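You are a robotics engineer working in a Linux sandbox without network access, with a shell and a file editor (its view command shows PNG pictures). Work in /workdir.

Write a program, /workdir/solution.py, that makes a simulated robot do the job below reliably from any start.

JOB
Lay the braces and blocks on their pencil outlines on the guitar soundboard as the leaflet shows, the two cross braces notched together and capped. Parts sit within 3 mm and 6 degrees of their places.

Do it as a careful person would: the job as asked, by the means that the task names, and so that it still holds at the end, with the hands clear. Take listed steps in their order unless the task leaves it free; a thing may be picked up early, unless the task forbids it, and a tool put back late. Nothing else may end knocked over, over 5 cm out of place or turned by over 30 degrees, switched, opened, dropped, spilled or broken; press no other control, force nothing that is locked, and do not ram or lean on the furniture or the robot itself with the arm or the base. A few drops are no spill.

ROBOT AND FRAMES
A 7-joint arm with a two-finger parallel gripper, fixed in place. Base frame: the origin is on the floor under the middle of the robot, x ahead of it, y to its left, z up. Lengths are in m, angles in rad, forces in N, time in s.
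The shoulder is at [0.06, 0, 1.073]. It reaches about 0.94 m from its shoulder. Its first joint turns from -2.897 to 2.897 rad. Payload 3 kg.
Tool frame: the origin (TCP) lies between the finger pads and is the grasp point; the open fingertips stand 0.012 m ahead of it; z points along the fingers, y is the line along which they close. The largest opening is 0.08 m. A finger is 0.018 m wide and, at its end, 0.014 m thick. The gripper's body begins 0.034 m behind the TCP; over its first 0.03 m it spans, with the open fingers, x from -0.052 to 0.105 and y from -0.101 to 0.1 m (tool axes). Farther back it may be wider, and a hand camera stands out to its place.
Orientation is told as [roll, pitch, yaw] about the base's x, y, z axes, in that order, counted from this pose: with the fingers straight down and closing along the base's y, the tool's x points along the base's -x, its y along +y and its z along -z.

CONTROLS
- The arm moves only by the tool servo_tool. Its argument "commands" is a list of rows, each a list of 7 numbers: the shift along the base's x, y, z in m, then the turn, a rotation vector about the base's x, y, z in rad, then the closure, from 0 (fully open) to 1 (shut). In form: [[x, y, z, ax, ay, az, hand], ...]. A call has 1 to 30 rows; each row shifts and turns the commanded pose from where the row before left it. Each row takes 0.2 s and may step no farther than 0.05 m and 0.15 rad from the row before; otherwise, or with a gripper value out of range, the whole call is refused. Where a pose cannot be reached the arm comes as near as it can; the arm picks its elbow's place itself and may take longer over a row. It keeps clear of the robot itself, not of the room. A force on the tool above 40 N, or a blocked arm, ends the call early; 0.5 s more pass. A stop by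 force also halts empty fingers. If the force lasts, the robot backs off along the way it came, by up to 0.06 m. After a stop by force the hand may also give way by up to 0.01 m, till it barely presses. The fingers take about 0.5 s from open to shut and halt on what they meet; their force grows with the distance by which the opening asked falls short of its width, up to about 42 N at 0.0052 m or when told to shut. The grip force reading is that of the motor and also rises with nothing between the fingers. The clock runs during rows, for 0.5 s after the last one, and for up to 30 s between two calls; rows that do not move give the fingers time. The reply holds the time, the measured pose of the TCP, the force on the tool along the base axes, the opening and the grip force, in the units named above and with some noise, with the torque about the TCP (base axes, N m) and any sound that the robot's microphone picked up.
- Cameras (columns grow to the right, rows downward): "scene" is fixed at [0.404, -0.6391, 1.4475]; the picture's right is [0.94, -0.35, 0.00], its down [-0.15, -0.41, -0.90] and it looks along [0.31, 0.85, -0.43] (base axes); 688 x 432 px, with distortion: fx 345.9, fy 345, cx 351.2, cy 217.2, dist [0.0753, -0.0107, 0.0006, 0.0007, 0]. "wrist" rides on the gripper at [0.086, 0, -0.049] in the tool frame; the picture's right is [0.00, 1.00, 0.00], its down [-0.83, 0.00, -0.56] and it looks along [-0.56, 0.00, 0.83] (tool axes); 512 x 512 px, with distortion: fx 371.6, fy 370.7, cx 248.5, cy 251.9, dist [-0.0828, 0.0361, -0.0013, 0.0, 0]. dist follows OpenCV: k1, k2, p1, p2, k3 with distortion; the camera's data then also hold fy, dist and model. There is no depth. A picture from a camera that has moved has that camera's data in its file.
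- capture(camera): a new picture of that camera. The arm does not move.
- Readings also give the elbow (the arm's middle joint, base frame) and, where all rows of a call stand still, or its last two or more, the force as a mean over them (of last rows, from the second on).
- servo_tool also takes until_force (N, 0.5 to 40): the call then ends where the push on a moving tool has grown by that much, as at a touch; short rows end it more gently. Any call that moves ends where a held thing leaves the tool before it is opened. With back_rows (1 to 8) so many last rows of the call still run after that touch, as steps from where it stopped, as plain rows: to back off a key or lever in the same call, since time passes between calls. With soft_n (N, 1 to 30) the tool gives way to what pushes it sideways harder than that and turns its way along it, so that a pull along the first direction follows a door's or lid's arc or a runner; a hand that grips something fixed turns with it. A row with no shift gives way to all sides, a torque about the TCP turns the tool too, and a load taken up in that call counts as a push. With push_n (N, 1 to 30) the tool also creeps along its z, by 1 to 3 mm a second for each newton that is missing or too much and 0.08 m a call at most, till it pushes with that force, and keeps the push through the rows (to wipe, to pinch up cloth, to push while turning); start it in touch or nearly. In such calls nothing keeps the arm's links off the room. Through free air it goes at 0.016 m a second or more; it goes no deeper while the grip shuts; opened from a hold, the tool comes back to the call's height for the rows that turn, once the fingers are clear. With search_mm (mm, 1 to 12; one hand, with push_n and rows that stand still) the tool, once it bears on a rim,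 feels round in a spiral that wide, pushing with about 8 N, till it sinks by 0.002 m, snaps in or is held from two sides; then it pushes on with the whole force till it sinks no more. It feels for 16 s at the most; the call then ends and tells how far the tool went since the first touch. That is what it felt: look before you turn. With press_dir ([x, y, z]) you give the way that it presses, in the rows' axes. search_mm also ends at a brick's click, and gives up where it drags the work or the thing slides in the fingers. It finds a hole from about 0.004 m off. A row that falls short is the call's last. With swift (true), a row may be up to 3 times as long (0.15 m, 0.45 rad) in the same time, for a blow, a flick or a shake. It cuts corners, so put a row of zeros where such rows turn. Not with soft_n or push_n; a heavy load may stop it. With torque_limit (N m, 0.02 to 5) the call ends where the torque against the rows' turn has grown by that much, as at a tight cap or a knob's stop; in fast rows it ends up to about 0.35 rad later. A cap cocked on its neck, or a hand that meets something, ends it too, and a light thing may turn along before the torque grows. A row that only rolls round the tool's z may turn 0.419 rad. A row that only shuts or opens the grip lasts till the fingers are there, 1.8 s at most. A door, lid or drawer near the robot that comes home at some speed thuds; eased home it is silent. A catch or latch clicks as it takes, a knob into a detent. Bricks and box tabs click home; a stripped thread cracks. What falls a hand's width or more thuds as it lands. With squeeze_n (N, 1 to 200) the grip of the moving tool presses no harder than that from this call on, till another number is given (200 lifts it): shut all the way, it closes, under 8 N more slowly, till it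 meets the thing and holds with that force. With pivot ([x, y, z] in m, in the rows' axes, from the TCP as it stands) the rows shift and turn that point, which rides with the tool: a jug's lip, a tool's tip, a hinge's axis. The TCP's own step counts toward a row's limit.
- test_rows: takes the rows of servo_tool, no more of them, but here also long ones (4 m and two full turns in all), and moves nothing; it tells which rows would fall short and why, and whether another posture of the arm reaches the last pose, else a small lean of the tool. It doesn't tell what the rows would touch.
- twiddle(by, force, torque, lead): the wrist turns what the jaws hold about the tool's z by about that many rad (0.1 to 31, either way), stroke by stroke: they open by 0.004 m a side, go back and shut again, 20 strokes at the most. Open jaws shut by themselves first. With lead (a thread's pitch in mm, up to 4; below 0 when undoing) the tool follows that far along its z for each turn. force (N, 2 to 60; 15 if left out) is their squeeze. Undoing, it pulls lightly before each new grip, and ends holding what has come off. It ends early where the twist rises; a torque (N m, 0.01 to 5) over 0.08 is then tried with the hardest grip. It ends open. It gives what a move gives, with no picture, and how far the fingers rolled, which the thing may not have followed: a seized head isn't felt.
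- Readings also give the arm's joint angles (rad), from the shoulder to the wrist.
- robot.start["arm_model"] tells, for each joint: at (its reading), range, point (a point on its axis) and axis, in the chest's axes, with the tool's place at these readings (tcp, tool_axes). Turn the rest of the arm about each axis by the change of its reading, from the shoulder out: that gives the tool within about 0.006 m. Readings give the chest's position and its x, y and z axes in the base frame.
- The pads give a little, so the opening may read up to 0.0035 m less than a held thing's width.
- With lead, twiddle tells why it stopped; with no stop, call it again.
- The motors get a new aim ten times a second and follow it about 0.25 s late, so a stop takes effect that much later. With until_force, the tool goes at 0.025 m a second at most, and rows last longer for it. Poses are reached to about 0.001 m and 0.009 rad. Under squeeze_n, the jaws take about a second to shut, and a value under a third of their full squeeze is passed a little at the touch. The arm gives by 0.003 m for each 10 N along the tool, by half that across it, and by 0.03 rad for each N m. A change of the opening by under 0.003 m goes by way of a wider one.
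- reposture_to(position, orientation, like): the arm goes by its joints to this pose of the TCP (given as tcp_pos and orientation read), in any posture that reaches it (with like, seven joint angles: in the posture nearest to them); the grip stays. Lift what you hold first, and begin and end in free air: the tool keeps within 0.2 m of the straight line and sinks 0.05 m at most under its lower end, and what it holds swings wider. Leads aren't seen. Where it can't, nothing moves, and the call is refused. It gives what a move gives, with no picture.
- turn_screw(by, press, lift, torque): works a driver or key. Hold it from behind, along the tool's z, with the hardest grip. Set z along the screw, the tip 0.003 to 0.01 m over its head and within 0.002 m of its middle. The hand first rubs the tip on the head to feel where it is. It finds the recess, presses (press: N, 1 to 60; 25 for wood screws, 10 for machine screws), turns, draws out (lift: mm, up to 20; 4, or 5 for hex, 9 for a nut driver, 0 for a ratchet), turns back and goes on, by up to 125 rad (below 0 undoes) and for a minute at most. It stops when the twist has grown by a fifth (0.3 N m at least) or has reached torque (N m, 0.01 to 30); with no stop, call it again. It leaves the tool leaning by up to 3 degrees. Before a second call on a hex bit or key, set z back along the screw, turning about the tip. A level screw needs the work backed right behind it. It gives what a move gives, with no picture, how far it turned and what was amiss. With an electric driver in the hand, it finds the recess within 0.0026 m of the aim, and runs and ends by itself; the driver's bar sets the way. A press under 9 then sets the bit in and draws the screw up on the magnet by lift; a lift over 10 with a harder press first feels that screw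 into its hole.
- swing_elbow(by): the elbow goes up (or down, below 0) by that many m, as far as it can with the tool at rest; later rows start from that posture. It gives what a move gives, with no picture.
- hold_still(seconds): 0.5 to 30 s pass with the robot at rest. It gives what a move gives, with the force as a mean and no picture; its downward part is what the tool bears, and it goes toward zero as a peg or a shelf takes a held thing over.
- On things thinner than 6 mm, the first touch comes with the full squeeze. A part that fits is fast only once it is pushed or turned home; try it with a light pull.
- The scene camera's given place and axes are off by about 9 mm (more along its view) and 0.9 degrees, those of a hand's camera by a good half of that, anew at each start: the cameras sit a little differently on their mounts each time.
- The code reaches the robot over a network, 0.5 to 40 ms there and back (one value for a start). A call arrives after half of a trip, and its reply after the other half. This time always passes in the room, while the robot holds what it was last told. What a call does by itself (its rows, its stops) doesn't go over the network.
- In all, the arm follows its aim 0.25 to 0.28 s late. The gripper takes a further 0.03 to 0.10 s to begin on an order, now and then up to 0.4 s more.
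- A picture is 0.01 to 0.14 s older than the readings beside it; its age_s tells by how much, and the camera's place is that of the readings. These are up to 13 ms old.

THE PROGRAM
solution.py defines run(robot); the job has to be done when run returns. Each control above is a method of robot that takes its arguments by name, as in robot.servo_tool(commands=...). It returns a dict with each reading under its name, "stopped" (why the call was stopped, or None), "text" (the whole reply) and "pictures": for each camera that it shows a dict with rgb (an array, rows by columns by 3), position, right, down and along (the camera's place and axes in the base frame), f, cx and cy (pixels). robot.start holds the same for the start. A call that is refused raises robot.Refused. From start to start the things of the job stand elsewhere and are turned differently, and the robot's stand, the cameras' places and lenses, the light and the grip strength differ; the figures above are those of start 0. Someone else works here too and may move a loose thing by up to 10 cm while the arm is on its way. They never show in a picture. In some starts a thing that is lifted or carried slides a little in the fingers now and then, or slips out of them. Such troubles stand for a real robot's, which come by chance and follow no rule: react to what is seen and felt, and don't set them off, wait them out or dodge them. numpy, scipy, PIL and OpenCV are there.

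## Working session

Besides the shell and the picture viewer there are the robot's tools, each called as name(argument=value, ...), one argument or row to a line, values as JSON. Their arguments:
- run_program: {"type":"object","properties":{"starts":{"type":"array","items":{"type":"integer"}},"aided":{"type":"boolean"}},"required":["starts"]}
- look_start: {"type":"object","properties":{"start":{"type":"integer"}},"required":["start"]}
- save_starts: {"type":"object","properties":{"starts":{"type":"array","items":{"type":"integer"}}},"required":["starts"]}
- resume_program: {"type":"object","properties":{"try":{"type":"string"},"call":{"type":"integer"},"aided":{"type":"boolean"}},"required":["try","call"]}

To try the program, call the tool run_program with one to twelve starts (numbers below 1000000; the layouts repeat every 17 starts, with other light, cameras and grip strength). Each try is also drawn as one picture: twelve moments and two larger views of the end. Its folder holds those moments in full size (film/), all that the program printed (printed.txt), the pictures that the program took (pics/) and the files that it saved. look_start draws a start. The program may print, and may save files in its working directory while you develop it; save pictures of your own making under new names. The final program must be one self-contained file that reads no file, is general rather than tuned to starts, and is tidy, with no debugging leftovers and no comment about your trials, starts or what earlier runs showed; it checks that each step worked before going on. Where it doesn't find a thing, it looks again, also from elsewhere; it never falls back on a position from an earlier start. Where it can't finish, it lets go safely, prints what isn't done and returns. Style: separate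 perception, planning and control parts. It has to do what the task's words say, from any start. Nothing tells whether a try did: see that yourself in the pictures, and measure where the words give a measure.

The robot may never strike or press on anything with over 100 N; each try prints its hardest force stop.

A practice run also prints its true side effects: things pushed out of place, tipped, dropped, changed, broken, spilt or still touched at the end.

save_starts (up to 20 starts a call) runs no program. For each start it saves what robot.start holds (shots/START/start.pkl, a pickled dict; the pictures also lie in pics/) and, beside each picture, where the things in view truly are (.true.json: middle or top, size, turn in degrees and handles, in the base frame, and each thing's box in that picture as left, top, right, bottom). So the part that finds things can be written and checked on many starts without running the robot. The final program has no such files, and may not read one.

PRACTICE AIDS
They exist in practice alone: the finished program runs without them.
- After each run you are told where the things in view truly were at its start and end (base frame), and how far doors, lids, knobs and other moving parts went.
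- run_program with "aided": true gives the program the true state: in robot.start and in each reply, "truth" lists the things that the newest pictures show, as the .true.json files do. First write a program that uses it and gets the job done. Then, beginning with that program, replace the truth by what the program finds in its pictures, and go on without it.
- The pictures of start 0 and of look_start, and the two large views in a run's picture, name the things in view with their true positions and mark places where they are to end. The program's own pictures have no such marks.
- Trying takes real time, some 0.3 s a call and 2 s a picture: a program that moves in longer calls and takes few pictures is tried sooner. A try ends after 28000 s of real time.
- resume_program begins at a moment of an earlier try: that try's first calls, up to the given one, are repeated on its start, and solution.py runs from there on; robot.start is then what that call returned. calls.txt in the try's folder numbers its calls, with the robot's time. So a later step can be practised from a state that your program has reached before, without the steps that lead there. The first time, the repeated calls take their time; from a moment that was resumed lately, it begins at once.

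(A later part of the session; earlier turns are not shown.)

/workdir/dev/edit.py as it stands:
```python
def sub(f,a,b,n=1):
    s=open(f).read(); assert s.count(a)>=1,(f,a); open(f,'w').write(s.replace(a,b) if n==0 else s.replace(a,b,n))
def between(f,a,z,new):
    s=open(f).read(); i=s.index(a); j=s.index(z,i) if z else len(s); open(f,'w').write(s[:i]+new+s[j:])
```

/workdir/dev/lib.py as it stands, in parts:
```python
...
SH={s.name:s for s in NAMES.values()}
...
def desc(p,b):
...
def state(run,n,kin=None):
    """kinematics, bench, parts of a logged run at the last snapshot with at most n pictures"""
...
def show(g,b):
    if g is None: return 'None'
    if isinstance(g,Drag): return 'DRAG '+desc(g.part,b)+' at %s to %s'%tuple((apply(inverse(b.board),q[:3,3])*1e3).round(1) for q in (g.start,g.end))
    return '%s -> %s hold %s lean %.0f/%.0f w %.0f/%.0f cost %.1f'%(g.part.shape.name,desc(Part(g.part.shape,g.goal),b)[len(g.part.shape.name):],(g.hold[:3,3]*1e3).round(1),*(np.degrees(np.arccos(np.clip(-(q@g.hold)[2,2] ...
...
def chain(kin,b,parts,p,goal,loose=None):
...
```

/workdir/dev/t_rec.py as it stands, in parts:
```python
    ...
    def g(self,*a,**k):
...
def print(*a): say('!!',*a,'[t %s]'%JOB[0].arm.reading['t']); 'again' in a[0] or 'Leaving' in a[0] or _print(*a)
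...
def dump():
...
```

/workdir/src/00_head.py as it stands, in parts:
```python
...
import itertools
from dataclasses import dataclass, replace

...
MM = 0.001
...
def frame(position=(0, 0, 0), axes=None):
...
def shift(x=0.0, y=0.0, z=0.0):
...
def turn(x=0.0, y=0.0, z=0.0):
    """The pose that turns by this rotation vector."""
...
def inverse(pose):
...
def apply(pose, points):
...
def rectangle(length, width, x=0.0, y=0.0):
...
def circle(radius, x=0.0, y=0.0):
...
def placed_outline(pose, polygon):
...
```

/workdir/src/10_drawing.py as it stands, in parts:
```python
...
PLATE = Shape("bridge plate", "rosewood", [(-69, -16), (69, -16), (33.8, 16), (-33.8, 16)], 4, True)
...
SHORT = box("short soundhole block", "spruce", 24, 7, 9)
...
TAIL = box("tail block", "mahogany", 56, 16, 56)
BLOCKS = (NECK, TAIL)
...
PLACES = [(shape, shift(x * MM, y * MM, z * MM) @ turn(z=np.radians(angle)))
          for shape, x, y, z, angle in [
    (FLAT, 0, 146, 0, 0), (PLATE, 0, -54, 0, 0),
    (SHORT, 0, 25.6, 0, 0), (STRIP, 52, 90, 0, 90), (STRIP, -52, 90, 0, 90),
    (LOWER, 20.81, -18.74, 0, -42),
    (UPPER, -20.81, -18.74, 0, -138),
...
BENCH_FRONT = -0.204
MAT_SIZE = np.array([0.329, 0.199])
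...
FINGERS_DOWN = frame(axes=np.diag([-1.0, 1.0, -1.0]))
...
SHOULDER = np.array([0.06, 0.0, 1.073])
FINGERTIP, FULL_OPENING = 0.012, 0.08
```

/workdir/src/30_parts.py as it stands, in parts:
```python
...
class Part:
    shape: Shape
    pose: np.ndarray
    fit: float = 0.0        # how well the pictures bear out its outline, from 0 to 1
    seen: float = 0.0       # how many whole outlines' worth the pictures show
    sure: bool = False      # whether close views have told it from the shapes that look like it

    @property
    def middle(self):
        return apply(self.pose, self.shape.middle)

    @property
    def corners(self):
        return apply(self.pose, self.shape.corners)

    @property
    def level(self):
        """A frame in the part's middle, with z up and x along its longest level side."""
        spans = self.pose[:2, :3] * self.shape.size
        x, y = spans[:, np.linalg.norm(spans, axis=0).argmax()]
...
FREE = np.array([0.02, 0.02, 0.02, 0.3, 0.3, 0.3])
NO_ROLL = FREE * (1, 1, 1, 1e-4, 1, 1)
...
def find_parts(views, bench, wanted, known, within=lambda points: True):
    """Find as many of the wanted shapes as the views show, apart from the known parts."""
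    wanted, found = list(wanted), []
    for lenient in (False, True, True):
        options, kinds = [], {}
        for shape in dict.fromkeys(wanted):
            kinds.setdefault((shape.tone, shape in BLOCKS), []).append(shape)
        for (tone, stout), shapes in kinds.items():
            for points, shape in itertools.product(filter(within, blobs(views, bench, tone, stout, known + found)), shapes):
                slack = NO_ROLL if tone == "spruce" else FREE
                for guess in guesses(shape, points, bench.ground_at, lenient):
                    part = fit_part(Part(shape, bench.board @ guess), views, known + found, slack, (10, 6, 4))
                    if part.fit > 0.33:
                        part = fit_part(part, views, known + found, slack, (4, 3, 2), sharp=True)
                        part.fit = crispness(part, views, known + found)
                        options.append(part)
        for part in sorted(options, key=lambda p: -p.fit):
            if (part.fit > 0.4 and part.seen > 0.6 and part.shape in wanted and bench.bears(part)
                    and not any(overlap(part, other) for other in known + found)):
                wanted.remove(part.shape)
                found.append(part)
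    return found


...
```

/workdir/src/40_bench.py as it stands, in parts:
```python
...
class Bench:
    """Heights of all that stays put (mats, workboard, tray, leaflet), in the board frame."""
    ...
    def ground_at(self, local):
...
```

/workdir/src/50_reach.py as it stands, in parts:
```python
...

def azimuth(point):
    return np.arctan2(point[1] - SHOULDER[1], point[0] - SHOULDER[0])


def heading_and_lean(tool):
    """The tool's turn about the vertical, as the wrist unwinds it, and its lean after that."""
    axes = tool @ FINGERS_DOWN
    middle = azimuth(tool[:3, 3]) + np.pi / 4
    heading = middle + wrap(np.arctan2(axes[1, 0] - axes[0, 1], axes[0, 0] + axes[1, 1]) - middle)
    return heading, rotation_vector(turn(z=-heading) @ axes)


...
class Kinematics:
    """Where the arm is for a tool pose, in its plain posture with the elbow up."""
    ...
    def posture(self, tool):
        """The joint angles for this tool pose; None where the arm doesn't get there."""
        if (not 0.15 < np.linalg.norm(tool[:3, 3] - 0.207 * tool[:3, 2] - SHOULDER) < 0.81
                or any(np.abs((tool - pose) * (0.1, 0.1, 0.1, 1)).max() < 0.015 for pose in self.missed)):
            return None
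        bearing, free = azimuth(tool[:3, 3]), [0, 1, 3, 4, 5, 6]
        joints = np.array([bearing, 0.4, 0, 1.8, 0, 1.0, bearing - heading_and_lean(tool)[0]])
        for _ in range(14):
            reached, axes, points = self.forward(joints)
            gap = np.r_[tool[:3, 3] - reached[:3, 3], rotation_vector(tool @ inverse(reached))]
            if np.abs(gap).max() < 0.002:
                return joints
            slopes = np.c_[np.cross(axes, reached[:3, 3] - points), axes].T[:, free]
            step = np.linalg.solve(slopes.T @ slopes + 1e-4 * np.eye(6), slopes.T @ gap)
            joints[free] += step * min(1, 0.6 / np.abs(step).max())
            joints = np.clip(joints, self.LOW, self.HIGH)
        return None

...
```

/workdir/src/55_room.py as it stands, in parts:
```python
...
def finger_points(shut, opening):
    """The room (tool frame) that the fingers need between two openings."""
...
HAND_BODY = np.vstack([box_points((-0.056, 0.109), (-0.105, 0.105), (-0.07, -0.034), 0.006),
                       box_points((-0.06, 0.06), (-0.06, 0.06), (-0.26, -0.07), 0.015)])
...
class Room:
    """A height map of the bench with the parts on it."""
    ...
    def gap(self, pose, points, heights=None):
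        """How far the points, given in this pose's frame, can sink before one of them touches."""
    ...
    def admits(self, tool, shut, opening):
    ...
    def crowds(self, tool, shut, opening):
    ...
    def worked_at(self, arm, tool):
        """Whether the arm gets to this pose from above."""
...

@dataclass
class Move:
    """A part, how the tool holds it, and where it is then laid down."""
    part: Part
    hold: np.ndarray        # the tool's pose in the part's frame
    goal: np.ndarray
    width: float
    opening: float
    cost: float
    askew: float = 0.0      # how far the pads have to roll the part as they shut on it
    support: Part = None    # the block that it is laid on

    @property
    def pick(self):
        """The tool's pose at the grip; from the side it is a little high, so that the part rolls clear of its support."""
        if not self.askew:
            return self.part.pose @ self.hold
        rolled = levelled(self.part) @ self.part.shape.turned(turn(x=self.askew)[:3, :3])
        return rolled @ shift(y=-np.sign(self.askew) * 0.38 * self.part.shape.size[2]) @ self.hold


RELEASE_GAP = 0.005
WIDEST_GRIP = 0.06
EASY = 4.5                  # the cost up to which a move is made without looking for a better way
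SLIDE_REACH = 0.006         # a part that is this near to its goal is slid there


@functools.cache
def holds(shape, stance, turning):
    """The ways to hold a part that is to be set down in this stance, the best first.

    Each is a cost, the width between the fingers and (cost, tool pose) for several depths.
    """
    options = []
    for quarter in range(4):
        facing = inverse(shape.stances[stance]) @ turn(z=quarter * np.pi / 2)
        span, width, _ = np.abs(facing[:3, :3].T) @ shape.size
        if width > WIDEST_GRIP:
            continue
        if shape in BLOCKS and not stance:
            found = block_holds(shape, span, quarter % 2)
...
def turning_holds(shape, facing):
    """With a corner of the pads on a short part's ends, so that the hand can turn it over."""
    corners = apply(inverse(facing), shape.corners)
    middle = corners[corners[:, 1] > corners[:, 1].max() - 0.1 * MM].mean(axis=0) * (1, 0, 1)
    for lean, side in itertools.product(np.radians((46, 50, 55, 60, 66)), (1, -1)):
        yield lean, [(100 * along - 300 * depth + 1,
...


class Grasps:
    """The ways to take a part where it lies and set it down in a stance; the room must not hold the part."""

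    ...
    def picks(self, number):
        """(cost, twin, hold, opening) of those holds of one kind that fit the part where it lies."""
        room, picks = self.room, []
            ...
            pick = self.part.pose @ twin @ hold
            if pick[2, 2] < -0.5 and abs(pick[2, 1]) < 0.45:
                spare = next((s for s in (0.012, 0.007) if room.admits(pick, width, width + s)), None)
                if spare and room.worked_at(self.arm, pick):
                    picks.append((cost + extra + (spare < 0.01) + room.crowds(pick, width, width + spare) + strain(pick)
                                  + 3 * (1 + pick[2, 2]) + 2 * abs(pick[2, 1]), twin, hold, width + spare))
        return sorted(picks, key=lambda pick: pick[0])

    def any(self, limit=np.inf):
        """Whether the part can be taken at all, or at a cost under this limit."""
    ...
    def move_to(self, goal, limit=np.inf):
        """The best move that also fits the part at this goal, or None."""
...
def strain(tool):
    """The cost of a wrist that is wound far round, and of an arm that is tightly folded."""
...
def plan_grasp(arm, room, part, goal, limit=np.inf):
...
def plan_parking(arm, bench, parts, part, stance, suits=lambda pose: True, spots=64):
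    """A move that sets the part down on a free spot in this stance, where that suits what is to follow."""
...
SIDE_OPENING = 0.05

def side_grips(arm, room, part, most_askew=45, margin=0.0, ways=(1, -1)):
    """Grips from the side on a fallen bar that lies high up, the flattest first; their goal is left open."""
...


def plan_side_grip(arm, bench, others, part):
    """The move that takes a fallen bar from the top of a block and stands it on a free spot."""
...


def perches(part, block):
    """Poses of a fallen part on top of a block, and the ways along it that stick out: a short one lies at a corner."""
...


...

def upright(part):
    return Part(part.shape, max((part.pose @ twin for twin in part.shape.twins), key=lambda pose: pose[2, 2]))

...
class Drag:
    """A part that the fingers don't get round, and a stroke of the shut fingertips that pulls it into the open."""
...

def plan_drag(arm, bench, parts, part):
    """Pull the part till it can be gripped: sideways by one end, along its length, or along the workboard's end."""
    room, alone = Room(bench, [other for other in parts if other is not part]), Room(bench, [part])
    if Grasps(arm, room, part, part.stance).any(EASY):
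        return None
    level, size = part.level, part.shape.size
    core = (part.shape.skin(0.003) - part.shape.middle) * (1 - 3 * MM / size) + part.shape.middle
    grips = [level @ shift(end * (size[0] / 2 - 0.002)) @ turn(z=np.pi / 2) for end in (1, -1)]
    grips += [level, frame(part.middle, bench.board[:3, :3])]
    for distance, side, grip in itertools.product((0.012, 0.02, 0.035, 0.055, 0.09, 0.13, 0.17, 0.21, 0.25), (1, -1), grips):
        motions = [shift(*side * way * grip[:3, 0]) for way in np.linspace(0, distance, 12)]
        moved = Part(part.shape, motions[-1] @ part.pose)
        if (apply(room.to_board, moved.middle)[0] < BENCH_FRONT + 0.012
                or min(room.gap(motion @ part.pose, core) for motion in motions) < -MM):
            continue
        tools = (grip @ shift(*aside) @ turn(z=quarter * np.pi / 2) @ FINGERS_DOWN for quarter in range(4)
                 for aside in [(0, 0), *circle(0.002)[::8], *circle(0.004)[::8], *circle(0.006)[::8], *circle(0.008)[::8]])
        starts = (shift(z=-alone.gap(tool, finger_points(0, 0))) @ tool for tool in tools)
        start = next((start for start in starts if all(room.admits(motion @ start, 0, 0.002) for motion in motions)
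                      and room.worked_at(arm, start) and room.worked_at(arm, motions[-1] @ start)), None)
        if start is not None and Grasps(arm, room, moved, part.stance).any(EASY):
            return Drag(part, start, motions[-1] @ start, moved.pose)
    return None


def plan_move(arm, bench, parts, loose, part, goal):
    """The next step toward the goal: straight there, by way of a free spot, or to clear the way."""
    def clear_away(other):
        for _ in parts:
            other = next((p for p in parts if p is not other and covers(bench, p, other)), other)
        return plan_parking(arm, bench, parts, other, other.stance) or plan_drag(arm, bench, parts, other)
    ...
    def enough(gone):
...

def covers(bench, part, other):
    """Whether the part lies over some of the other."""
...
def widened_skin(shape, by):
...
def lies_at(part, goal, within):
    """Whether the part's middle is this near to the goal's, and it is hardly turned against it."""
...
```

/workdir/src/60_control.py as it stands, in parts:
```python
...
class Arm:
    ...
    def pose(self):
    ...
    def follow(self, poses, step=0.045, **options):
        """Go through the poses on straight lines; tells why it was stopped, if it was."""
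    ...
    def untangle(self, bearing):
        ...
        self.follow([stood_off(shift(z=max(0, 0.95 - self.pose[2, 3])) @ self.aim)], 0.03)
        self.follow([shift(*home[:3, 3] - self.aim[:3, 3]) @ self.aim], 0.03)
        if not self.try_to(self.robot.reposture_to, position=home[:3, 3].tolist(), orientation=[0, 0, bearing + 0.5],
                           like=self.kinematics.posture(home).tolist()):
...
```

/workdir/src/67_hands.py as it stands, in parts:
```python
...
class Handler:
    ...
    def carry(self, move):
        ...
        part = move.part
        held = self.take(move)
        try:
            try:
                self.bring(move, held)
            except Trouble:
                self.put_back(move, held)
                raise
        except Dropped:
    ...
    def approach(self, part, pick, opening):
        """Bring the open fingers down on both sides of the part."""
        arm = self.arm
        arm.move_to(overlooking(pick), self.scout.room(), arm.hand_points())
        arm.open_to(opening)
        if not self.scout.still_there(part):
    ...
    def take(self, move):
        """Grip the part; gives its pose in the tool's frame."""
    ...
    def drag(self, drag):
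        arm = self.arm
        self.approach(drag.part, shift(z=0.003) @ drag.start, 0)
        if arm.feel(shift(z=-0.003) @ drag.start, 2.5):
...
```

```bash
cd /workdir && cat > /tmp/e.py <<'E'
exec(open('dev/edit.py').read())
sub('src/00_head.py','from dataclasses import dataclass, replace','from dataclasses import dataclass, field, replace')
sub('src/30_parts.py','slack = NO_ROLL if tone == "spruce" else FREE','slack = FREE if shape in (*BLOCKS, PLATE) else NO_ROLL')
sub('src/30_parts.py','''shapes that look like it

''','''shapes that look like it
    setbacks: list = field(default_factory=list)    # the kind and the tool's pose of each step that failed on it

    def setbacks_at(self, kind, tool):
        return sum(kind is other and np.linalg.norm((pose - tool)[:3, 3]) < 0.012 for other, pose in self.setbacks)

''')
# heading limit
sub('src/50_reach.py','''        if (not 0.15 < np.linalg.norm(tool[:3, 3] - 0.207 * tool[:3, 2] - SHOULDER) < 0.81
''','''        bearing, heading, free = azimuth(tool[:3, 3]), heading_and_lean(tool)[0], [0, 1, 3, 4, 5, 6]
        if (not 0.15 < np.linalg.norm(tool[:3, 3] - 0.207 * tool[:3, 2] - SHOULDER) < 0.81
                or abs(heading - bearing - WRIST_MIDDLE) > 2.8
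''')
sub('src/50_reach.py','''        bearing, free = azimuth(tool[:3, 3]), [0, 1, 3, 4, 5, 6]
        joints = np.array([bearing, 0.4, 0, 1.8, 0, 1.0, bearing - heading_and_lean(tool)[0]])
''','''        joints = np.array([bearing, 0.4, 0, 1.8, 0, 1.0, bearing - heading])
''')
sub('src/50_reach.py','middle = azimuth(tool[:3, 3]) + np.pi / 4','middle = azimuth(tool[:3, 3]) + WRIST_MIDDLE')
sub('src/50_reach.py','def azimuth(point):','''WRIST_MIDDLE = np.pi / 4    # the tool's heading against the arm's when the last joint is in mid range


def azimuth(point):''')
sub('src/60_control.py','''        self.follow([shift(*home[:3, 3] - self.aim[:3, 3]) @ self.aim], 0.03)
''','''        self.follow([frame(home[:3, 3], (turn(z=bearing - azimuth(self.aim[:3, 3])) @ self.aim)[:3, :3])], 0.03)
''')
# setbacks and pad contact
sub('src/55_room.py','''            if pick[2, 2] < -0.5 and abs(pick[2, 1]) < 0.45:
                spare = next((s for s in (0.012, 0.007) if room.admits(pick, width, width + s)), None)
                if spare and room.worked_at(self.arm, pick):
                    picks.append((cost + extra + (spare < 0.01) + room.crowds(pick, width, width + spare) + strain(pick)
                                  + 3 * (1 + pick[2, 2]) + 2 * abs(pick[2, 1]), twin, hold, width + spare))
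''','''            setbacks = self.part.setbacks_at(Move, pick)
            if pick[2, 2] < -0.5 and abs(pick[2, 1]) < 0.45 and setbacks < 3:
                spare = next((s for s in (0.012, 0.007) if room.admits(pick, width, width + s)), None)
                if spare and pad_contact(self.part.shape, hold) > LEAST_CONTACT and room.worked_at(self.arm, pick):
                    risk = (spare < 0.01) + room.crowds(pick, width, width + spare) + 2.5 * setbacks
                    awkwardness = strain(pick) + 3 * (1 + pick[2, 2]) + 2 * abs(pick[2, 1])
                    picks.append((cost + extra + risk + awkwardness, twin, hold, width + spare))
''')
sub('src/55_room.py','class Grasps:','''def pad_contact(shape, hold):
    """The area in which the pads touch the part, on the side where it is less."""
    skin, areas = apply(inverse(hold), shape.skin(0.001)), []
    for side in (1, -1):
        x, y, z = skin.T
        patch = skin[(side * y > y.max() - 0.2 * MM) & (np.abs(x) < 0.009) & (z < FINGERTIP), ::2]
        areas.append(cv2.contourArea(cv2.convexHull(np.float32(patch))) if len(patch) else 0)
    return min(areas)


class Grasps:''')
sub('src/55_room.py','WIDEST_GRIP = 0.06\n','WIDEST_GRIP = 0.06\nLEAST_CONTACT = 6 * MM ** 2\n')
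sub('src/55_room.py','np.radians((46, 50, 55, 60, 66))','np.radians((38, 42, 46, 50, 55, 60, 66))')
between('src/55_room.py','def side_grips(','def plan_side_grip','''def side_grips(arm, room, part, most_askew=45, margin=0.0):
    """Grips from the side on a fallen bar that lies high up, the flattest first; their goal is left open."""
    width, side = part.shape.size[1], -np.sign(part.pose[2, 1])
    for askew, offset, facing in itertools.product(range(24, most_askew + 1, 3), (0.045, -0.045, 0.034, -0.034), (0, np.pi)):
        hold = shift(offset, 0, FINGERTIP + 0.5 * MM) @ turn(z=facing) @ FINGERS_DOWN
        move = Move(part, hold, None, width, SIDE_OPENING, 1.0, side * np.radians(askew))
        if (part.setbacks_at(Move, move.pick) < 3 and room.gap(move.pick, HAND_BODY) > 3 * MM + margin
                and room.admits(move.pick, width, SIDE_OPENING) and room.worked_at(arm, move.pick)):
            yield move


''')
between('src/55_room.py','def perches(','def upright(','''def plan_turning(arm, bench, others, part):
    """The move that takes a fallen block, or a short part by its ends, and sets it down a quarter turn on."""
    upside_down = part.shape.stances[part.stance][2, 2] < 0
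    return plan_parking(arm, bench, others + [part], part, int(upside_down), spots=24)


def plan_perching(arm, grasps, block, suits):
    """The move that lays a fallen part across the top of a block, where that suits what is to follow."""
    shape = grasps.part.shape
    balanced = shape.stances[grasps.part.stance] @ shift(-shape.skin(0.001)[:, 0].mean())
    for heading in np.radians((90, -90, 65, -65, 115, -115)):
        goal = upright(block).pose @ turn(z=heading) @ shift(z=block.shape.size[2]) @ balanced
        if (move := grasps.move_to(goal)) and suits(goal):
            return replace(move, support=block)
    return None


def plan_raising(arm, bench, parts, part):
    """The next step in standing a fallen part up.

    A block or a short part is turned over in the hand, and a long bar is gripped from the side.
    Where the hand has no room to lean for that, the part first goes to a free spot or on top of a block.
    """
    def suits(pose, most_askew=39):
        lying = Part(part.shape, pose)
        if short:
            return plan_turning(arm, bench, others, lying)
        return len(list(itertools.islice(side_grips(arm, grasps.room, lying, most_askew, 2 * MM), 2))) == 2

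    others, short = [other for other in parts if other is not part], part.shape.size[0] < WIDEST_GRIP
    grasps = Grasps(arm, Room(bench, others), part, part.stance)
    move = (plan_turning if short else plan_side_grip)(arm, bench, others, part)
    if move or not grasps.any():
        return move
    if short and (move := plan_parking(arm, bench, parts, part, part.stance, suits, spots=16)):
        return move
    blocks = sorted((p for p in others if p.shape in BLOCKS and part.shape not in BLOCKS),
                    key=lambda p: (p.stance, p.shape is TAIL))
    for block in blocks:
        if abs(block.pose[2, 2]) > 0.999 and (move := plan_perching(arm, grasps, block, suits)):
            return move
    for block, most_askew in itertools.product(blocks, (33, 39)):
        if move := plan_parking(arm, bench, parts, block, 0, lambda pose: plan_perching(
                arm, grasps, Part(block.shape, pose), functools.partial(suits, most_askew=most_askew))):
            return move
    return None


''')
between('src/55_room.py','def plan_drag(','def plan_move(','''def plan_drag(arm, bench, parts, part):
    """Pull the part till it can be gripped: sideways by one end, along its length, or along the workboard's end."""
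    room, alone = Room(bench, [other for other in parts if other is not part]), Room(bench, [part])
    if Grasps(arm, room, part, part.stance).any(EASY):
        return None
    level, size, second_best = part.level, part.shape.size, None
    core = (part.shape.skin(0.003) - part.shape.middle) * (1 - 3 * MM / size) + part.shape.middle
    grips = [level @ shift(end * (size[0] / 2 - 0.002)) @ turn(z=np.pi / 2) for end in (1, -1)]
    grips += [level, frame(part.middle, bench.board[:3, :3])]
    for distance, side, grip in itertools.product((0.012, 0.02, *np.arange(0.035, 0.36, 0.02)), (1, -1), grips):
        motions = [shift(*side * way * grip[:3, 0]) for way in np.linspace(0, distance, 12)]
        moved = Part(part.shape, motions[-1] @ part.pose)
        if (apply(room.to_board, moved.middle)[0] < BENCH_FRONT + 0.02
                or min(room.gap(motion @ part.pose, core) for motion in motions) < -MM):
            continue
        tools = (grip @ shift(*aside) @ turn(z=quarter * np.pi / 2) @ FINGERS_DOWN for quarter in range(4)
                 for aside in [(0, 0), *(point for radius in (2, 4, 6, 8) for point in circle(radius * MM)[::8])])
        starts = (shift(z=-alone.gap(tool, finger_points(0, 0))) @ tool for tool in tools)
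        start = next((start for start in starts if part.setbacks_at(Drag, start) < 3
                      and all(room.admits(motion @ start, 0, 0.002) for motion in motions)
                      and room.worked_at(arm, start) and room.worked_at(arm, motions[-1] @ start)), None)
        if start is not None:
            drag, grasps = Drag(part, start, motions[-1] @ start, moved.pose), Grasps(arm, room, moved, part.stance)
            if grasps.any(EASY):
                return drag
            second_best = second_best or (drag if grasps.any() else None)
    return second_best


''')
sub('src/67_hands.py','''        held = self.take(move)
        try:
''','''        try:
            held = self.take(move)
        except Trouble:
            part.setbacks.append((Move, move.pick))
            raise
        try:
''')
sub('src/67_hands.py','''        arm = self.arm
        self.approach(drag.part,''','''        arm = self.arm
        drag.part.setbacks.append((Drag, drag.start))
        self.approach(drag.part,''')
E
python3 /tmp/e.py; for s in 38 40 47 49 50; do echo == $s; grep -v -E "feel|held" runs/018_start$s/log.txt | grep -B2 -E "no way|didn't shut" | grep -E "examined|!!" | cut -c1-170 | awk '{k=$1$2$3$4; if(n[k]++<3) print}' | head -12; done
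```

```text
== 38
  examined wide flat brace [ 25.4 226.1 -21.5] yaw -178.4 tilt 0.0 fit 0.69 err [0.8 0.2 0.6] 0 t 196.8 pic 37
!! Trying again: there is no way to hold the wide flat brace. [t 271.1]
  examined wide flat brace [ 25.3 226.1 -21.5] yaw -178.3 tilt 0.0 fit 0.70 err [0.8 0.2 0.6] 0 t 317.7 pic 64
!! Trying again: there is no way to hold the wide flat brace. [t 386.7]
  examined wide flat brace [ 25.3 226.  -21.5] yaw -178.4 tilt 0.0 fit 0.70 err [0.7 0.1 0.6] 0 t 433.2 pic 88
!! Trying again: there is no way to hold the wide flat brace. [t 517.1]
== 40
  examined soundhole strip [-62.5 337.7  -1. ] yaw 173.2 tilt 0.0 fit 0.75 err [-0.3 -0.4 -0.1] 0 t 311.0 pic 49
!! Trying again: the fingers didn't shut on the soundhole strip. [t 326.9]
  examined finger brace [ 118.2 -238.6  -19. ] yaw -171.6 tilt 0.0 fit 0.49 err [ 0.9  0.2 -0.1] 0 t 1691.8 pic 206
!! Trying again: there is no way to hold the finger brace. [t 1765.5]
  examined finger brace [ 117.8 -238.4  -19. ] yaw -171.2 tilt 0.0 fit 0.51 err [ 0.6  0.4 -0.1] 0 t 1812.1 pic 233
!! Trying again: there is no way to hold the finger brace. [t 1875.4]
  examined finger brace [ 117.7 -238.5  -19. ] yaw -171.2 tilt 0.0 fit 0.49 err [ 0.4  0.3 -0.1] 0 t 1922.3 pic 257
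!! Trying again: there is no way to hold the finger brace. [t 1994.8]
== 47
  examined long tone bar [  14.6 -128.6    6. ] yaw 168.2 tilt 0.0 fit 0.59 err [0.2 0.1 0.1] 0 t 1211.1 pic 169
!! Trying again: the fingers didn't shut on the long tone bar. [t 1235.7]
  examined long tone bar [  14.4 -128.5    6. ] yaw 168.2 tilt 0.0 fit 0.63 err [0.  0.1 0.1] 0 t 1250.6 pic 173
!! Trying again: the fingers didn't shut on the long tone bar. [t 1271.4]
  examined long tone bar [  14.4 -128.7    6. ] yaw 168.3 tilt 0.0 fit 0.64 err [ 0.2 -0.1  0.1] 0 t 1286.4 pic 177
!! Trying again: the fingers didn't shut on the long tone bar. [t 1307.7]
== 49
  examined short soundhole block [-115.7  218.4  -19.5] yaw 178.5 tilt 0.1 fit 0.33 err [-0.5 -0.1  0.5] 0 t 342.3 pic 57
!! Trying again: there is no way to hold the short soundhole block. [t 420.8]
  examined short soundhole block [-115.8  218.3  -19.5] yaw 178.6 tilt 0.1 fit 0.38 err [-0.5 -0.3  0.5] 0 t 468.3 pic 84
!! Trying again: there is no way to hold the short soundhole block. [t 541.6]
  examined short soundhole block [-115.6  218.3  -19.5] yaw 178.6 tilt 0.0 fit 0.37 err [-0.4 -0.1  0.5] 0 t 588.7 pic 108
!! Trying again: there is no way to hold the short soundhole block. [t 666.6]
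  examined lap cap [-26.2 219.7 -21.5] yaw -175.7 tilt 0.0 fit 0.34 err [-0.  -0.   0.5] 180 t 1289.2 pic 217
  examined lap cap [-26.3 219.8 -21.5] yaw -175.3 tilt 0.0 fit 0.31 err [-0.2 -0.1  0.5] 180 t 1412.7 pic 244
== 50
  examined short soundhole block [-135.8 -402.2   47.4] yaw 98.0 tilt 90.3 fit 0.70 err [-0.4  0.1  0.4] 90 t 420.0 pic 64
!! Trying again: the fingers didn't shut on the short soundhole block. [t 447.6]
  examined short soundhole block [-157.1 -330.8   -8.5] yaw -174.9 tilt 90.0 fit 0.79 err [-0.6 -0.6  0.6] 90 t 513.7 pic 76
!! Trying again: there is no way to hold the short soundhole block. [t 589.8]
  examined short soundhole block [-157.1 -330.5   -8.5] yaw -174.6 tilt 90.0 fit 0.77 err [-0.6 -0.2  0.6] 90 t 643.2 pic 103
!! Trying again: there is no way to hold the short soundhole block. [t 710.8]
!! Trying again: there is no way to hold the short soundhole block. [t 835.5]
```

```bash
cd /workdir && cat > dev/case.py <<'E'
# case.py run:pic:name:place ... : plan chains from logged states
exec(open('dev/lib.py').read())
def load(run,n):
    f='/tmp/case_%s_%d.pkl'%(run,n)
    if not os.path.exists(f):
        R,kin,b,parts=state('runs/'+run,n)
        pickle.dump((b.board,b.ground.astype(np.float16),b.mats,[(p.shape.name,p.pose) for p in parts]),open(f,'wb'))
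    board,ground,mats,ps=pickle.load(open(f,'rb')); b=Bench(board); b.ground=np.round(ground.astype(np.float32),3); b.mats=mats
    return Kinematics(pickle.load(open('shots/%d/start.pkl'%(int(run.split('start')[-1])%17),'rb'))),b,[Part(SH[m],p,sure=True) for m,p in ps]
if __name__=='__main__':
  for a in sys.argv[1:]:
    run,n,xy,place=a.split(':'); kin,b,parts=load(run,int(n)); xy=np.array(list(map(float,xy.split(','))))*MM
    shape,pl=PLACES[int(place)]
    p=min((p for p in parts if p.shape is shape),key=lambda p:np.linalg.norm(apply(inverse(b.board),p.middle)[:2]-xy)); print(a,desc(p,b))
    loose=[q for q in parts if q is p or not any(q.shape is s and lies_at(q,b.board@g,0.003) for s,g in PLACES[:int(place)])]
    chain(kin,b,parts,p,b.board@pl,loose)
E
timeout 570 python3 dev/case.py 018_start38:38:25,226:0 018_start40:207:118,-238:11 018_start47:169:14,-128:9 018_start49:58:-115,218:2 018_start49:218:-26,219:7 018_start50:77:-157,-330:2
```

```text
018_start38:38:25,226:0 wide flat brace [ 25.  226.4 -21.5] up [ 0. -0.  1.]
    DRAG wide flat brace [ 25.  226.4 -21.5] up [ 0. -0.  1.] at [ 33.  226.6  -7. ] to [-122.   222.7   -7. ] 16.2s
    wide flat brace ->  [  0.  146.    2.5] up [0. 0. 1.] hold [50.  0. 13.] lean 0/0 w 16/28 cost 3.6 0.5s
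018_start40:207:118,-238:11 finger brace [ 117.8 -238.2  -19. ] up [0. 0. 1.]
    DRAG finger brace [ 117.8 -238.2  -19. ] up [0. 0. 1.] at [ 117.8 -240.2   -2. ] to [-177.2 -240.2   -2. ] 8.8s
    finger brace ->  [ 98.  -46.5   5. ] up [0. 0. 1.] hold [-0.   0.  13.5] lean 0/0 w 6/18 cost 1.1 0.7s
018_start47:169:14,-128:9 long tone bar [  14.5 -128.6    6. ] up [-0. -0.  1.]
    DRAG long tone bar [  10.8 -114.     6. ] up [-0.  0.  1.] at [  10.8 -106.    24. ] to [  85.8 -106.    24. ] 8.6s
    long tone bar ->  [  11.  -114.9    6. ] up [0. 0. 1.] hold [30.   0.  19.9] lean 0/0 w 6/18 cost 3.4 9.6s
018_start49:58:-115,218:2 short soundhole block [-116.   217.9  -19.5] up [0. 0. 1.]
    None 4.3s
018_start49:218:-26,219:7 lap cap [-26.8 220.2 -21.5] up [ 0. -0.  1.]
    None 3.6s
018_start50:77:-157,-330:2 short soundhole block [-156.7 -330.6   -8.5] up [-0.  1.  0.]
    None 4.9s
```

```bash
cd /workdir && cat > /tmp/g.py <<'E'
exec(open('dev/case.py').read().split("if __name__")[0])
ims=[]
for run,n in (('018_start40',207),('018_start49',58),('018_start50',77)):
    kin,b,parts=load(run,n); h=Room(b,parts).heights[200:850,250:1550]
    im=cv2.applyColorMap(np.clip((h+0.03)*4000,0,255).astype(np.uint8),cv2.COLORMAP_TURBO)
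    s=(apply(inverse(b.board),SHOULDER)[:2]*1e3+(250,650)); print(s-(250,650))
    ims.append(cv2.resize(im,None,fx=0.7,fy=0.7,interpolation=cv2.INTER_AREA))
cv2.imwrite('v/g.png',np.vstack(ims))
E
timeout 100 python3 /tmp/g.py; timeout 400 python3 dev/case.py 018_start47:169:14,-128:10
```

```text
[-424.986   11.709]
[-542.657   18.68 ]
[-424.769  -88.544]
018_start47:169:14,-128:10 long tone bar [  14.5 -128.6    6. ] up [-0. -0.  1.]
    DRAG long tone bar [  14.5 -128.6    6. ] up [-0. -0.  1.] at [ -83.3 -108.1   18.8] to [ -87.4 -127.7   18.8] 6.8s
    long tone bar ->  [ -17. -148.    6.] up [0. 0. 1.] hold [-0.   0.  13.9] lean 0/0 w 6/18 cost 0.1 0.4s
```

View /workdir/v/g.png

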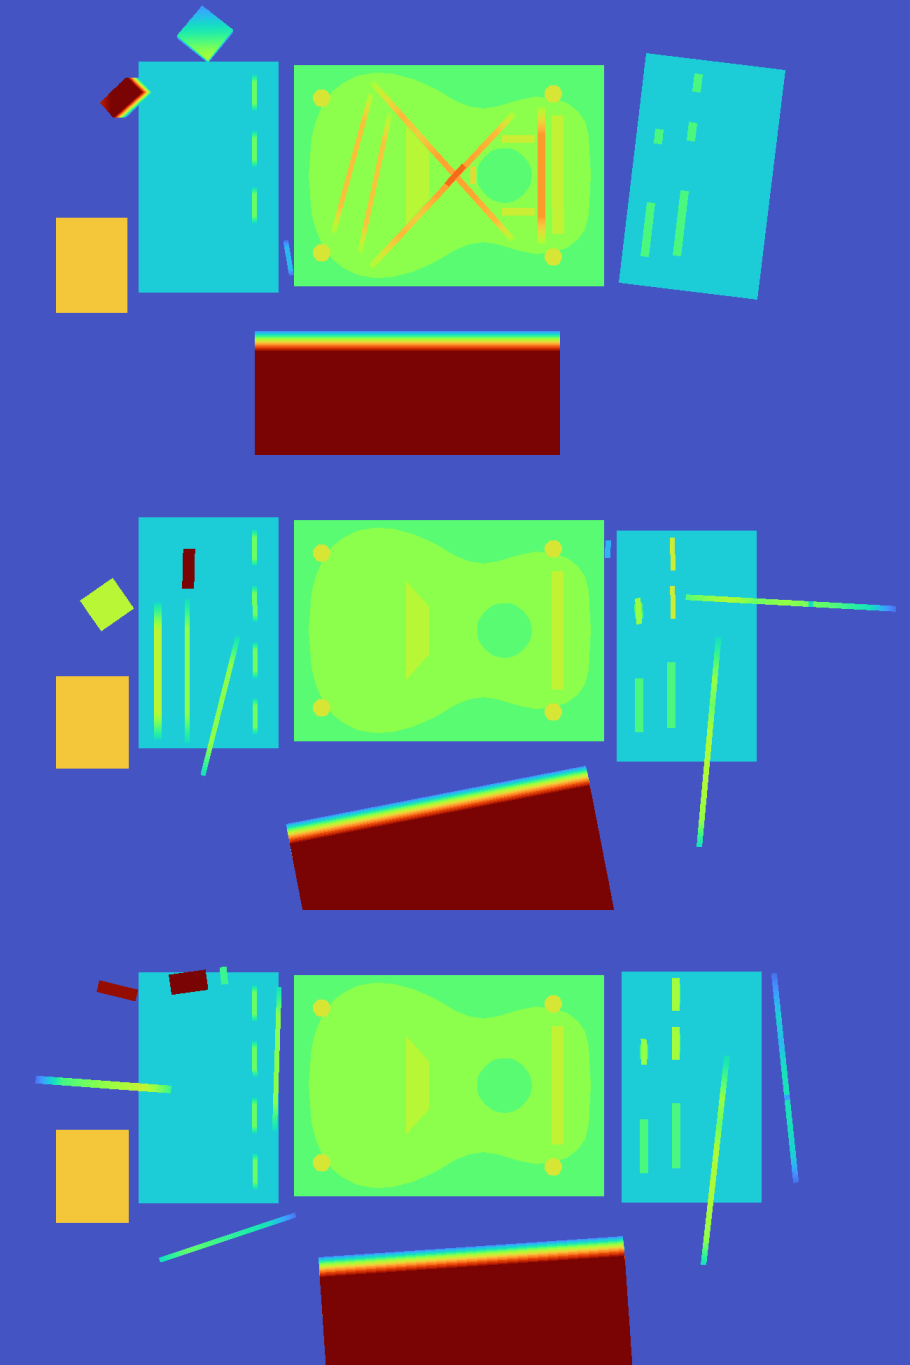

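```bash
cd /workdir && cat > /tmp/e.py <<'E'
exec(open('dev/edit.py').read())
between('src/55_room.py','@dataclass\nclass Drag:','def covers(','''@dataclass
class Drag:
    """A part that the fingers don't get round, and a stroke of the fingertips that pulls it into the open."""
    part: Part
    start: np.ndarray
    end: np.ndarray
    goal: np.ndarray
    opening: float
    support = None


def fingertip_seats(grip, opening):
    """Tool poses over a level frame: with both shut fingertips, or with one of the open hand, which fits a narrower gap."""
    asides = [(0, 0), *(point for radius in (1, 2, 3, 4, 6, 8) for point in circle(radius * MM)[::8])]
    one_finger = turn(x=0.12) @ shift(y=opening / 2 + 0.008) if opening else np.eye(4)
    for aside, quarter in itertools.product(asides, range(4)):
        yield grip @ shift(*aside) @ turn(z=quarter * np.pi / 2) @ one_finger @ FINGERS_DOWN


def plan_drag(arm, bench, parts, part):
    """Pull the part till it can be gripped: sideways by one end, along its length, or along the workboard's end."""
    room, alone = Room(bench, [other for other in parts if other is not part]), Room(bench, [part])
    if Grasps(arm, room, part, part.stance).any(EASY):
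        return None
    level, size, second_best = part.level, part.shape.size, None
    core = (part.shape.skin(0.003) - part.shape.middle) * (1 - 3 * MM / size) + part.shape.middle
    grips = [level @ shift(end * (size[0] / 2 - 0.002)) @ turn(z=np.pi / 2) for end in (1, -1)]
    grips += [level, frame(part.middle, bench.board[:3, :3])]

    @functools.cache
    def starts(number, opening):
        fingers = finger_points(opening, opening)
        tools = (shift(z=-alone.gap(tool, fingers)) @ tool for tool in fingertip_seats(grips[number], opening))
        return [tool for tool in tools if part.setbacks_at(Drag, tool) < 3
                and room.admits(tool, opening, opening) and room.worked_at(arm, tool)]

    for opening, distance, side, number in itertools.product((0, FULL_OPENING), (0.012, 0.02, *np.arange(0.035, 0.36, 0.02)),
                                                             (1, -1), range(len(grips))):
        motions = [shift(*side * way * grips[number][:3, 0]) for way in np.linspace(0, distance, 12)]
        moved = Part(part.shape, motions[-1] @ part.pose)
        if (apply(room.to_board, moved.middle)[0] < BENCH_FRONT + 0.02
                or min(room.gap(motion @ part.pose, core) for motion in motions) < -MM):
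            continue
        start = next((tool for tool in starts(number, opening) if room.worked_at(arm, motions[-1] @ tool)
                      and all(room.admits(motion @ tool, opening, opening) for motion in motions)), None)
        if start is not None:
            drag = Drag(part, start, motions[-1] @ start, moved.pose, opening)
            grasps = Grasps(arm, room, moved, part.stance)
            if grasps.any(EASY):
                return drag
            second_best = second_best or (drag if grasps.any() else None)
    return second_best


def plan_move(arm, bench, parts, loose, part, goal):
    """The next step toward the goal: straight there, by way of a free spot, or to clear the way."""
    def clear_away(other):
        for _ in parts:
            other = next((p for p in parts if p is not other and covers(bench, p, other)), other)
        return plan_parking(arm, bench, parts, other, other.stance) or plan_drag(arm, bench, parts, other)

    def make_room(movable, enough):
        near = [other for other in movable if min(np.linalg.norm(other.middle[:2] - p[:2])
                                                  for p in (part.middle, goal[:3, 3])) < 0.2]
        return next(filter(None, map(clear_away, in_the_way(bench, others, near, part, enough))), None)

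    others = [other for other in parts if other is not part]
    room, neighbours = Room(bench, others), [other for other in loose if other is not part]
    if not lies_at(part, goal, SLIDE_REACH):
        for other in neighbours:
            if (covers(bench, other, part)
                    or Room(bench, [other]).gap(goal @ shift(z=MM), widened_skin(part.shape, 0.7 * MM)) < 0):
                return clear_away(other)
    if part.stance:
        return (plan_raising(arm, bench, parts, part)
                or make_room(neighbours, lambda cleared: Grasps(arm, cleared, part, part.stance).any(EASY))
                or plan_drag(arm, bench, parts, part))
    direct = plan_grasp(arm, room, part, goal)
    if direct and (direct.cost < EASY or lies_at(part, goal, SLIDE_REACH)):
        return direct
    if move := make_room([other for other in neighbours if other.shape in BLOCKS or not direct],
                         lambda cleared: plan_grasp(arm, cleared, part, goal, EASY if direct else np.inf)):
        return move
    if Grasps(arm, room, Part(part.shape, goal)).any(EASY):
        direct = plan_parking(arm, bench, parts, part, 0, spots=32,
                              suits=lambda spot: plan_grasp(arm, room, Part(part.shape, spot), goal, EASY)) or direct
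    return direct or plan_drag(arm, bench, parts, part)


def in_the_way(bench, others, movable, part, enough):
    """As few of the movable parts as have to go for the room to be enough; none if that doesn't help."""
    def helps(gone):
        return enough(Room(bench, [p for p in others if p not in gone]))

    gone = sorted(movable, key=lambda p: np.linalg.norm(p.middle - part.middle))
    if not gone or not helps(gone):
        return []
    for other in gone[::-1]:
        if helps(fewer := [p for p in gone if p is not other]):
            gone = fewer
    return gone


''')
sub('src/67_hands.py','shift(z=0.003) @ drag.start, 0)','shift(z=0.003) @ drag.start, drag.opening)')
sub('dev/lib.py',"for q in (g.start,g.end))","for q in (g.start,g.end))+' open %.2f'%g.opening")
E
python3 /tmp/e.py; timeout 570 python3 dev/case.py 018_start38:38:25,226:0 018_start40:207:118,-238:11 018_start49:58:-115,218:2 018_start49:218:-26,219:7 018_start50:77:-157,-330:2 018_start40:207:-200,-358:16 018_start47:169:14,-128:10
```

```text
018_start38:38:25,226:0 wide flat brace [ 25.  226.4 -21.5] up [ 0. -0.  1.]
    DRAG wide flat brace [ 25.  226.4 -21.5] up [ 0. -0.  1.] at [ 33.  226.6  -7. ] to [-122.   222.7   -7. ] open 0.00 15.0s
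    wide flat brace ->  [  0.  146.    2.5] up [0. 0. 1.] hold [50.  0. 13.] lean 0/0 w 16/28 cost 3.6 0.6s
018_start40:207:118,-238:11 finger brace [ 117.8 -238.2  -19. ] up [0. 0. 1.]
    DRAG finger brace [ 117.8 -238.2  -19. ] up [0. 0. 1.] at [ 117.8 -240.2   -2. ] to [-177.2 -240.2   -2. ] open 0.00 12.6s
    finger brace ->  [ 98.  -46.5   5. ] up [0. 0. 1.] hold [-0.   0.  13.5] lean 0/0 w 6/18 cost 1.1 1.2s
018_start49:58:-115,218:2 short soundhole block [-116.   217.9  -19.5] up [0. 0. 1.]
    None 6.5s
018_start49:218:-26,219:7 lap cap [-26.8 220.2 -21.5] up [ 0. -0.  1.]
    None 3.7s
018_start50:77:-157,-330:2 short soundhole block [-156.7 -330.6   -8.5] up [-0.  1.  0.]
    neck block ->  [ 123.  -427.5   16. ] up [0. 0. 1.] hold [ 0.  0. 45.] lean 0/0 w 28/40 cost 0.1 5.4s
    short soundhole block ->  [-117.8  382.5   -8.5] up [0. 1. 0.] hold [-0.   9.5  4.5] lean 0/0 w 9/21 cost 0.2 117.1s
    short soundhole block ->  [  63.  -354.9   -4.4] up [ 0.    0.45 -0.89] hold [-0.  13.   2.1] lean 48/15 w 24/36 cost 8.2 9.2s
    short soundhole block ->  [ 0.  25.6  4.5] up [ 0.  0. -1.] hold [  2.1   0.  -10.6] lean 10/10 w 7/19 cost 2.6 0.3s
018_start40:207:-200,-358:16 tail block [-201.8 -357.5  -15. ] up [-0.17  0.96 -0.2 ]
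    tail block ->  [-114.1  426.6   16.8] up [ 0.    0.12 -0.99] hold [-0. 11.  5.] lean 30/43 w 56/68 cost 8.0 3.2s
    tail block ->  [   0. -195.   28.] up [ 0.  0. -1.] hold [ 0.  0. 11.] lean 0/0 w 16/28 cost 0.0 0.2s
018_start47:169:14,-128:10 long tone bar [  14.5 -128.6    6. ] up [-0. -0.  1.]
    DRAG long tone bar [  14.5 -128.6    6. ] up [-0. -0.  1.] at [ -83.3 -108.1   18.8] to [ -87.4 -127.7   18.8] open 0.00 7.8s
    long tone bar ->  [ -17. -148.    6.] up [0. 0. 1.] hold [-0.   0.  13.9] lean 0/0 w 6/18 cost 0.1 0.4s
```

```bash
cd /workdir && cat > /tmp/g.py <<'E'
exec(open('dev/case.py').read().split("if __name__")[0])
kin,b,parts=load('018_start49',58)
for m in b.mats: print((placed_outline(m,rectangle(*MAT_SIZE))*1e3).round(1).tolist())
print([(y,float(b.ground_at(np.array([-0.116,y*MM]))*1e3)) for y in range(210,234,1)])
p=[q for q in parts if q.shape is SHORT][0]
room,alone=Room(b,[q for q in parts if q is not p]),Room(b,[p])
grip=frame(p.middle,b.board[:3,:3]); f=finger_points(0.08,0.08)
for t in list(fingertip_seats(grip,0.08))[::1]:
    t=shift(z=-alone.gap(t,f))@t
    g=room.gap(t,f); 
    if g>-0.004: print((apply(inverse(b.board),t[:3,3])*1e3).round(1),round(g*1e3,1),round(room.gap(t,HAND_BODY)*1e3,1))
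E
timeout 100 python3 /tmp/g.py | head -40; python3 - <<'E'
import glob,pickle,json
import numpy as np
for f in sorted(glob.glob('/workdir/rec/*.scene'),key=lambda f:int(f.split('/')[-1].split('.')[0])):
    r=pickle.load(open(f,'rb')); g=r['ground'].astype(np.float32)
    print(f.split('/')[-1],[int(np.argmax(g[450+x,900+213:]>-0.02)+1) for x in (-140,0,140)],end='; ')
E
```

```text
[[-161.5, -452.0], [167.5, -452.0], [167.5, -253.0], [-161.5, -253.0]]
[[-142.0, 231.2], [187.0, 231.2], [187.0, 430.2], [-142.0, 430.2]]
[(210, -3.0), (211, -3.0), (212, -3.0), (213, -24.0), (214, -24.0), (215, -24.0), (216, -24.0), (217, -24.0), (218, -24.0), (219, -24.0), (220, -24.0), (221, -24.0), (222, -24.0), (223, -24.0), (224, -24.0), (225, -24.0), (226, -24.0), (227, -24.0), (228, -24.0), (229, -24.0), (230, -24.0), (231, -12.0), (232, -12.0), (233, -12.0)]
[-116.   265.5   15.6] 0.0 36.7
[-163.6  217.9   15.6] 0.0 31.7
[-116.   170.2   14.2] 0.0 36.4
[-68.3 217.9  15.6] 0.0 36.3
[-115.   265.5   15.6] 0.0 36.7
[-162.6  217.9   15.6] 0.0 31.7
[-115.   170.2   14.2] 0.0 36.4
[-67.3 217.9  15.6] 0.0 36.3
[-116.   266.5   10.1] -2.9 31.3
[-163.6  218.9   15.6] 0.0 31.7
[-116.   171.2   14. ] -0.0 36.3
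[-68.3 218.9  15.6] 0.0 36.3
[-117.   265.5   15.6] 0.0 36.7
[-164.6  217.9   15.6] 0.0 31.7
[-117.   170.2   14.2] 0.0 36.4
[-69.3 217.9  15.6] 0.0 36.3
[-116.   264.5   15.6] 0.0 36.7
[-163.6  216.9   15.6] 0.0 31.7
[-116.   169.2   14.2] 0.0 35.7
[-68.3 216.9  15.6] 0.0 36.3
[-114.   265.5   15.6] 0.0 36.7
[-161.6  217.9   15.6] 0.0 31.7
[-114.   170.2   14.2] 0.0 36.4
[-66.3 217.9  15.6] 0.0 36.3
[-163.6  219.9   15.6] 0.0 31.7
[-116.   172.2   14. ] -0.0 36.3
[-68.3 219.9  15.6] 0.0 36.3
[-118.   265.5   15.6] 0.0 36.7
[-165.6  217.9   15.6] 0.0 31.7
[-118.   170.2   14.2] 0.0 36.4
[-70.3 217.9  15.6] 0.0 36.3
[-116.   263.5   15.6] 0.0 36.7
[-163.6  215.9   15.6] 0.0 31.7
[-116.   168.2   14.2] 0.0 35.7
[-68.3 215.9  15.6] 0.0 36.3
[-113.   265.5   15.6] 0.0 36.7
[-160.6  217.9   15.6] 0.0 31.7
1.scene [26, 26, 26]; 5.scene [25, 25, 25]; 8.scene [77, 39, 46]; 10.scene [29, 30, 31]; 12.scene [45, 39, 34]; 13.scene [147, 83, 105]; 14.scene [23, 21, 18]; 16.scene [26, 26, 26]; 17.scene [26, 23, 20]; 21.scene [20, 26, 32]; 23.scene [57, 40, 24]; 24.scene [26, 26, 26]; 28.scene [37, 31, 24]; 32.scene [19, 19, 19]; 102.scene [25, 25, 25]; 103.scene [25, 25, 25]; 109.scene [22, 21, 20]; 
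```

```bash
cd /workdir && cat >> /tmp/g.py <<'E'
print('----')
for dy in np.arange(1,8,0.5):
  for q in (0,2):
    t=grip@shift(0,dy*MM)@turn(z=q*np.pi/2)@turn(x=0.12)@shift(y=0.048)@FINGERS_DOWN
    t=shift(z=-alone.gap(t,f))@t
    pts=apply(inverse(b.board)@t,f); low=pts[pts[:,2].argmin()]
    print(dy,q,(low*1e3).round(1),round(room.gap(t,f)*1e3,1),room.worked_at(kin,t))
E
timeout 100 python3 /tmp/g.py | sed -n '/----/,$p'
```

```text
----
1.0 0 [-106.5  212.9   -8.5] -2.9 True
1.0 2 [-125.5  224.9   -4.6] -0.0 True
1.5 0 [-106.5  213.4  -11.2] -5.6 True
1.5 2 [-125.5  225.4   -4.6] -0.0 True
2.0 0 [-106.5  213.9  -15. ] -9.4 True
2.0 2 [-125.5  225.9   -4.6] -0.0 True
2.5 0 [-106.5  214.4  -15. ] -9.4 True
2.5 2 [-125.5  226.4   -4.6] -0.0 True
3.0 0 [-106.5  214.9  -15. ] -9.4 True
3.0 2 [-125.5  226.9   -4.6] -0.0 True
3.5 0 [-106.5  215.4  -15. ] -9.4 True
3.5 2 [-125.5  227.4   -4.6] -0.0 True
4.0 0 [-106.5  215.9  -15. ] -9.4 True
4.0 2 [-125.5  227.9   -4.6] -0.0 True
4.5 0 [-106.5  216.4  -13.7] -8.2 True
4.5 2 [-125.5  228.4   -4.6] -0.0 True
5.0 0 [-106.5  216.9  -13.7] -8.2 True
5.0 2 [-125.5  228.9   -4.6] -0.0 True
5.5 0 [-106.5  217.4  -13.7] -8.2 True
5.5 2 [-125.5  229.4   -4.6] -0.0 True
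6.0 0 [-106.5  217.9  -13.7] -8.2 True
6.0 2 [-125.5  229.9   -4.6] -0.0 True
6.5 0 [-106.5  218.4  -13.7] -8.2 True
6.5 2 [-125.5  230.4   -4.6] -0.0 True
7.0 0 [-106.5  218.9  -13.7] -5.5 True
7.0 2 [-125.5  230.9   -4.6] -0.0 True
7.5 0 [-106.5  219.4  -13.4] 0.0 True
7.5 2 [-125.5  231.4   -4.6] -0.0 True
```

```bash
cd /workdir && cat > /tmp/e.py <<'E'
exec(open('dev/edit.py').read())
sub('src/55_room.py','''    one_finger = turn(x=0.12) @ shift(y=opening / 2 + 0.008) if opening else np.eye(4)
    for aside, quarter in itertools.product(asides, range(4)):
        yield grip @ shift(*aside) @ turn(z=quarter * np.pi / 2) @ one_finger @ FINGERS_DOWN
''','''    tilts = [turn(x=roll) @ shift(y=opening / 2 + 0.008) for roll in (0.13, 0.21)] if opening else [np.eye(4)]
    for tilt, aside, quarter in itertools.product(tilts, asides, range(4)):
        yield grip @ shift(*aside) @ turn(z=quarter * np.pi / 2) @ tilt @ FINGERS_DOWN
''')
sub('src/55_room.py','''    for opening, distance, side, number in itertools.product((0, FULL_OPENING), (0.012, 0.02, *np.arange(0.035, 0.36, 0.02)),
                                                             (1, -1), range(len(grips))):
''','''    distances = (0.012, 0.02, *np.arange(0.035, 0.36, 0.02))
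    for opening, distance, side, number in itertools.product((0, 0.075, 0.045), distances, (1, -1), range(len(grips))):
''')
sub('src/55_room.py','''    if short and (move := plan_parking(arm, bench, parts, part, part.stance, suits, spots=16)):
        return move
''','')
sub('src/55_room.py','''    for block, most_askew in itertools.product(blocks, (33, 39)):
''','''    if short and (move := plan_parking(arm, bench, parts, part, part.stance, suits, spots=16)):
        return move
    for block, most_askew in itertools.product(blocks, (33, 39)):
''')
E
python3 /tmp/e.py; timeout 570 python3 dev/case.py 018_start49:58:-115,218:2 018_start49:218:-26,219:7 018_start50:77:-157,-330:2 018_start50:55:-157,-330:2
```

```text
018_start49:58:-115,218:2 short soundhole block [-116.   217.9  -19.5] up [0. 0. 1.]
    DRAG short soundhole block [-116.   217.9  -19.5] up [0. 0. 1.] at [-116.   250.1    1.8] to [-171.   250.1    1.8] open 0.04 8.7s
    short soundhole block ->  [ 0.  25.6  4.5] up [0. 0. 1.] hold [-0.   0.  13.3] lean 0/0 w 7/19 cost 0.2 0.3s
018_start49:218:-26,219:7 lap cap [-26.8 220.2 -21.5] up [ 0. -0.  1.]
    None 2.7s
018_start50:77:-157,-330:2 short soundhole block [-156.7 -330.6   -8.5] up [-0.  1.  0.]
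    neck block ->  [ 123.  -427.5   16. ] up [0. 0. 1.] hold [ 0.  0. 45.] lean 0/0 w 28/40 cost 0.1 4.6s
    short soundhole block ->  [ 123.  -427.7   47.5] up [0. 1. 0.] hold [-0.  10.7  4.5] lean 0/0 w 9/21 cost 0.6 16.9s
    short soundhole block ->  [ -89.4 -382.5   -0.4] up [0.   0.45 0.89] hold [ 0.  13.8  3.2] lean 30/33 w 24/36 cost 9.3 9.0s
    short soundhole block ->  [ 0.  25.6  4.5] up [0. 0. 1.] hold [ 0.   0.  13.3] lean 1/0 w 7/19 cost 0.3 0.3s
018_start50:55:-157,-330:2 short soundhole block [-81.5 171.    3.5] up [-0.  1. -0.]
    short soundhole block ->  [ 125.4 -427.5   -4.4] up [0.   0.45 0.89] hold [ 0.  13.5  7.5] lean 48/15 w 24/36 cost 8.4 9.0s
    short soundhole block ->  [ 0.  25.6  4.5] up [0. 0. 1.] hold [ 0.   0.  13.3] lean 1/0 w 7/19 cost 0.3 0.3s
```

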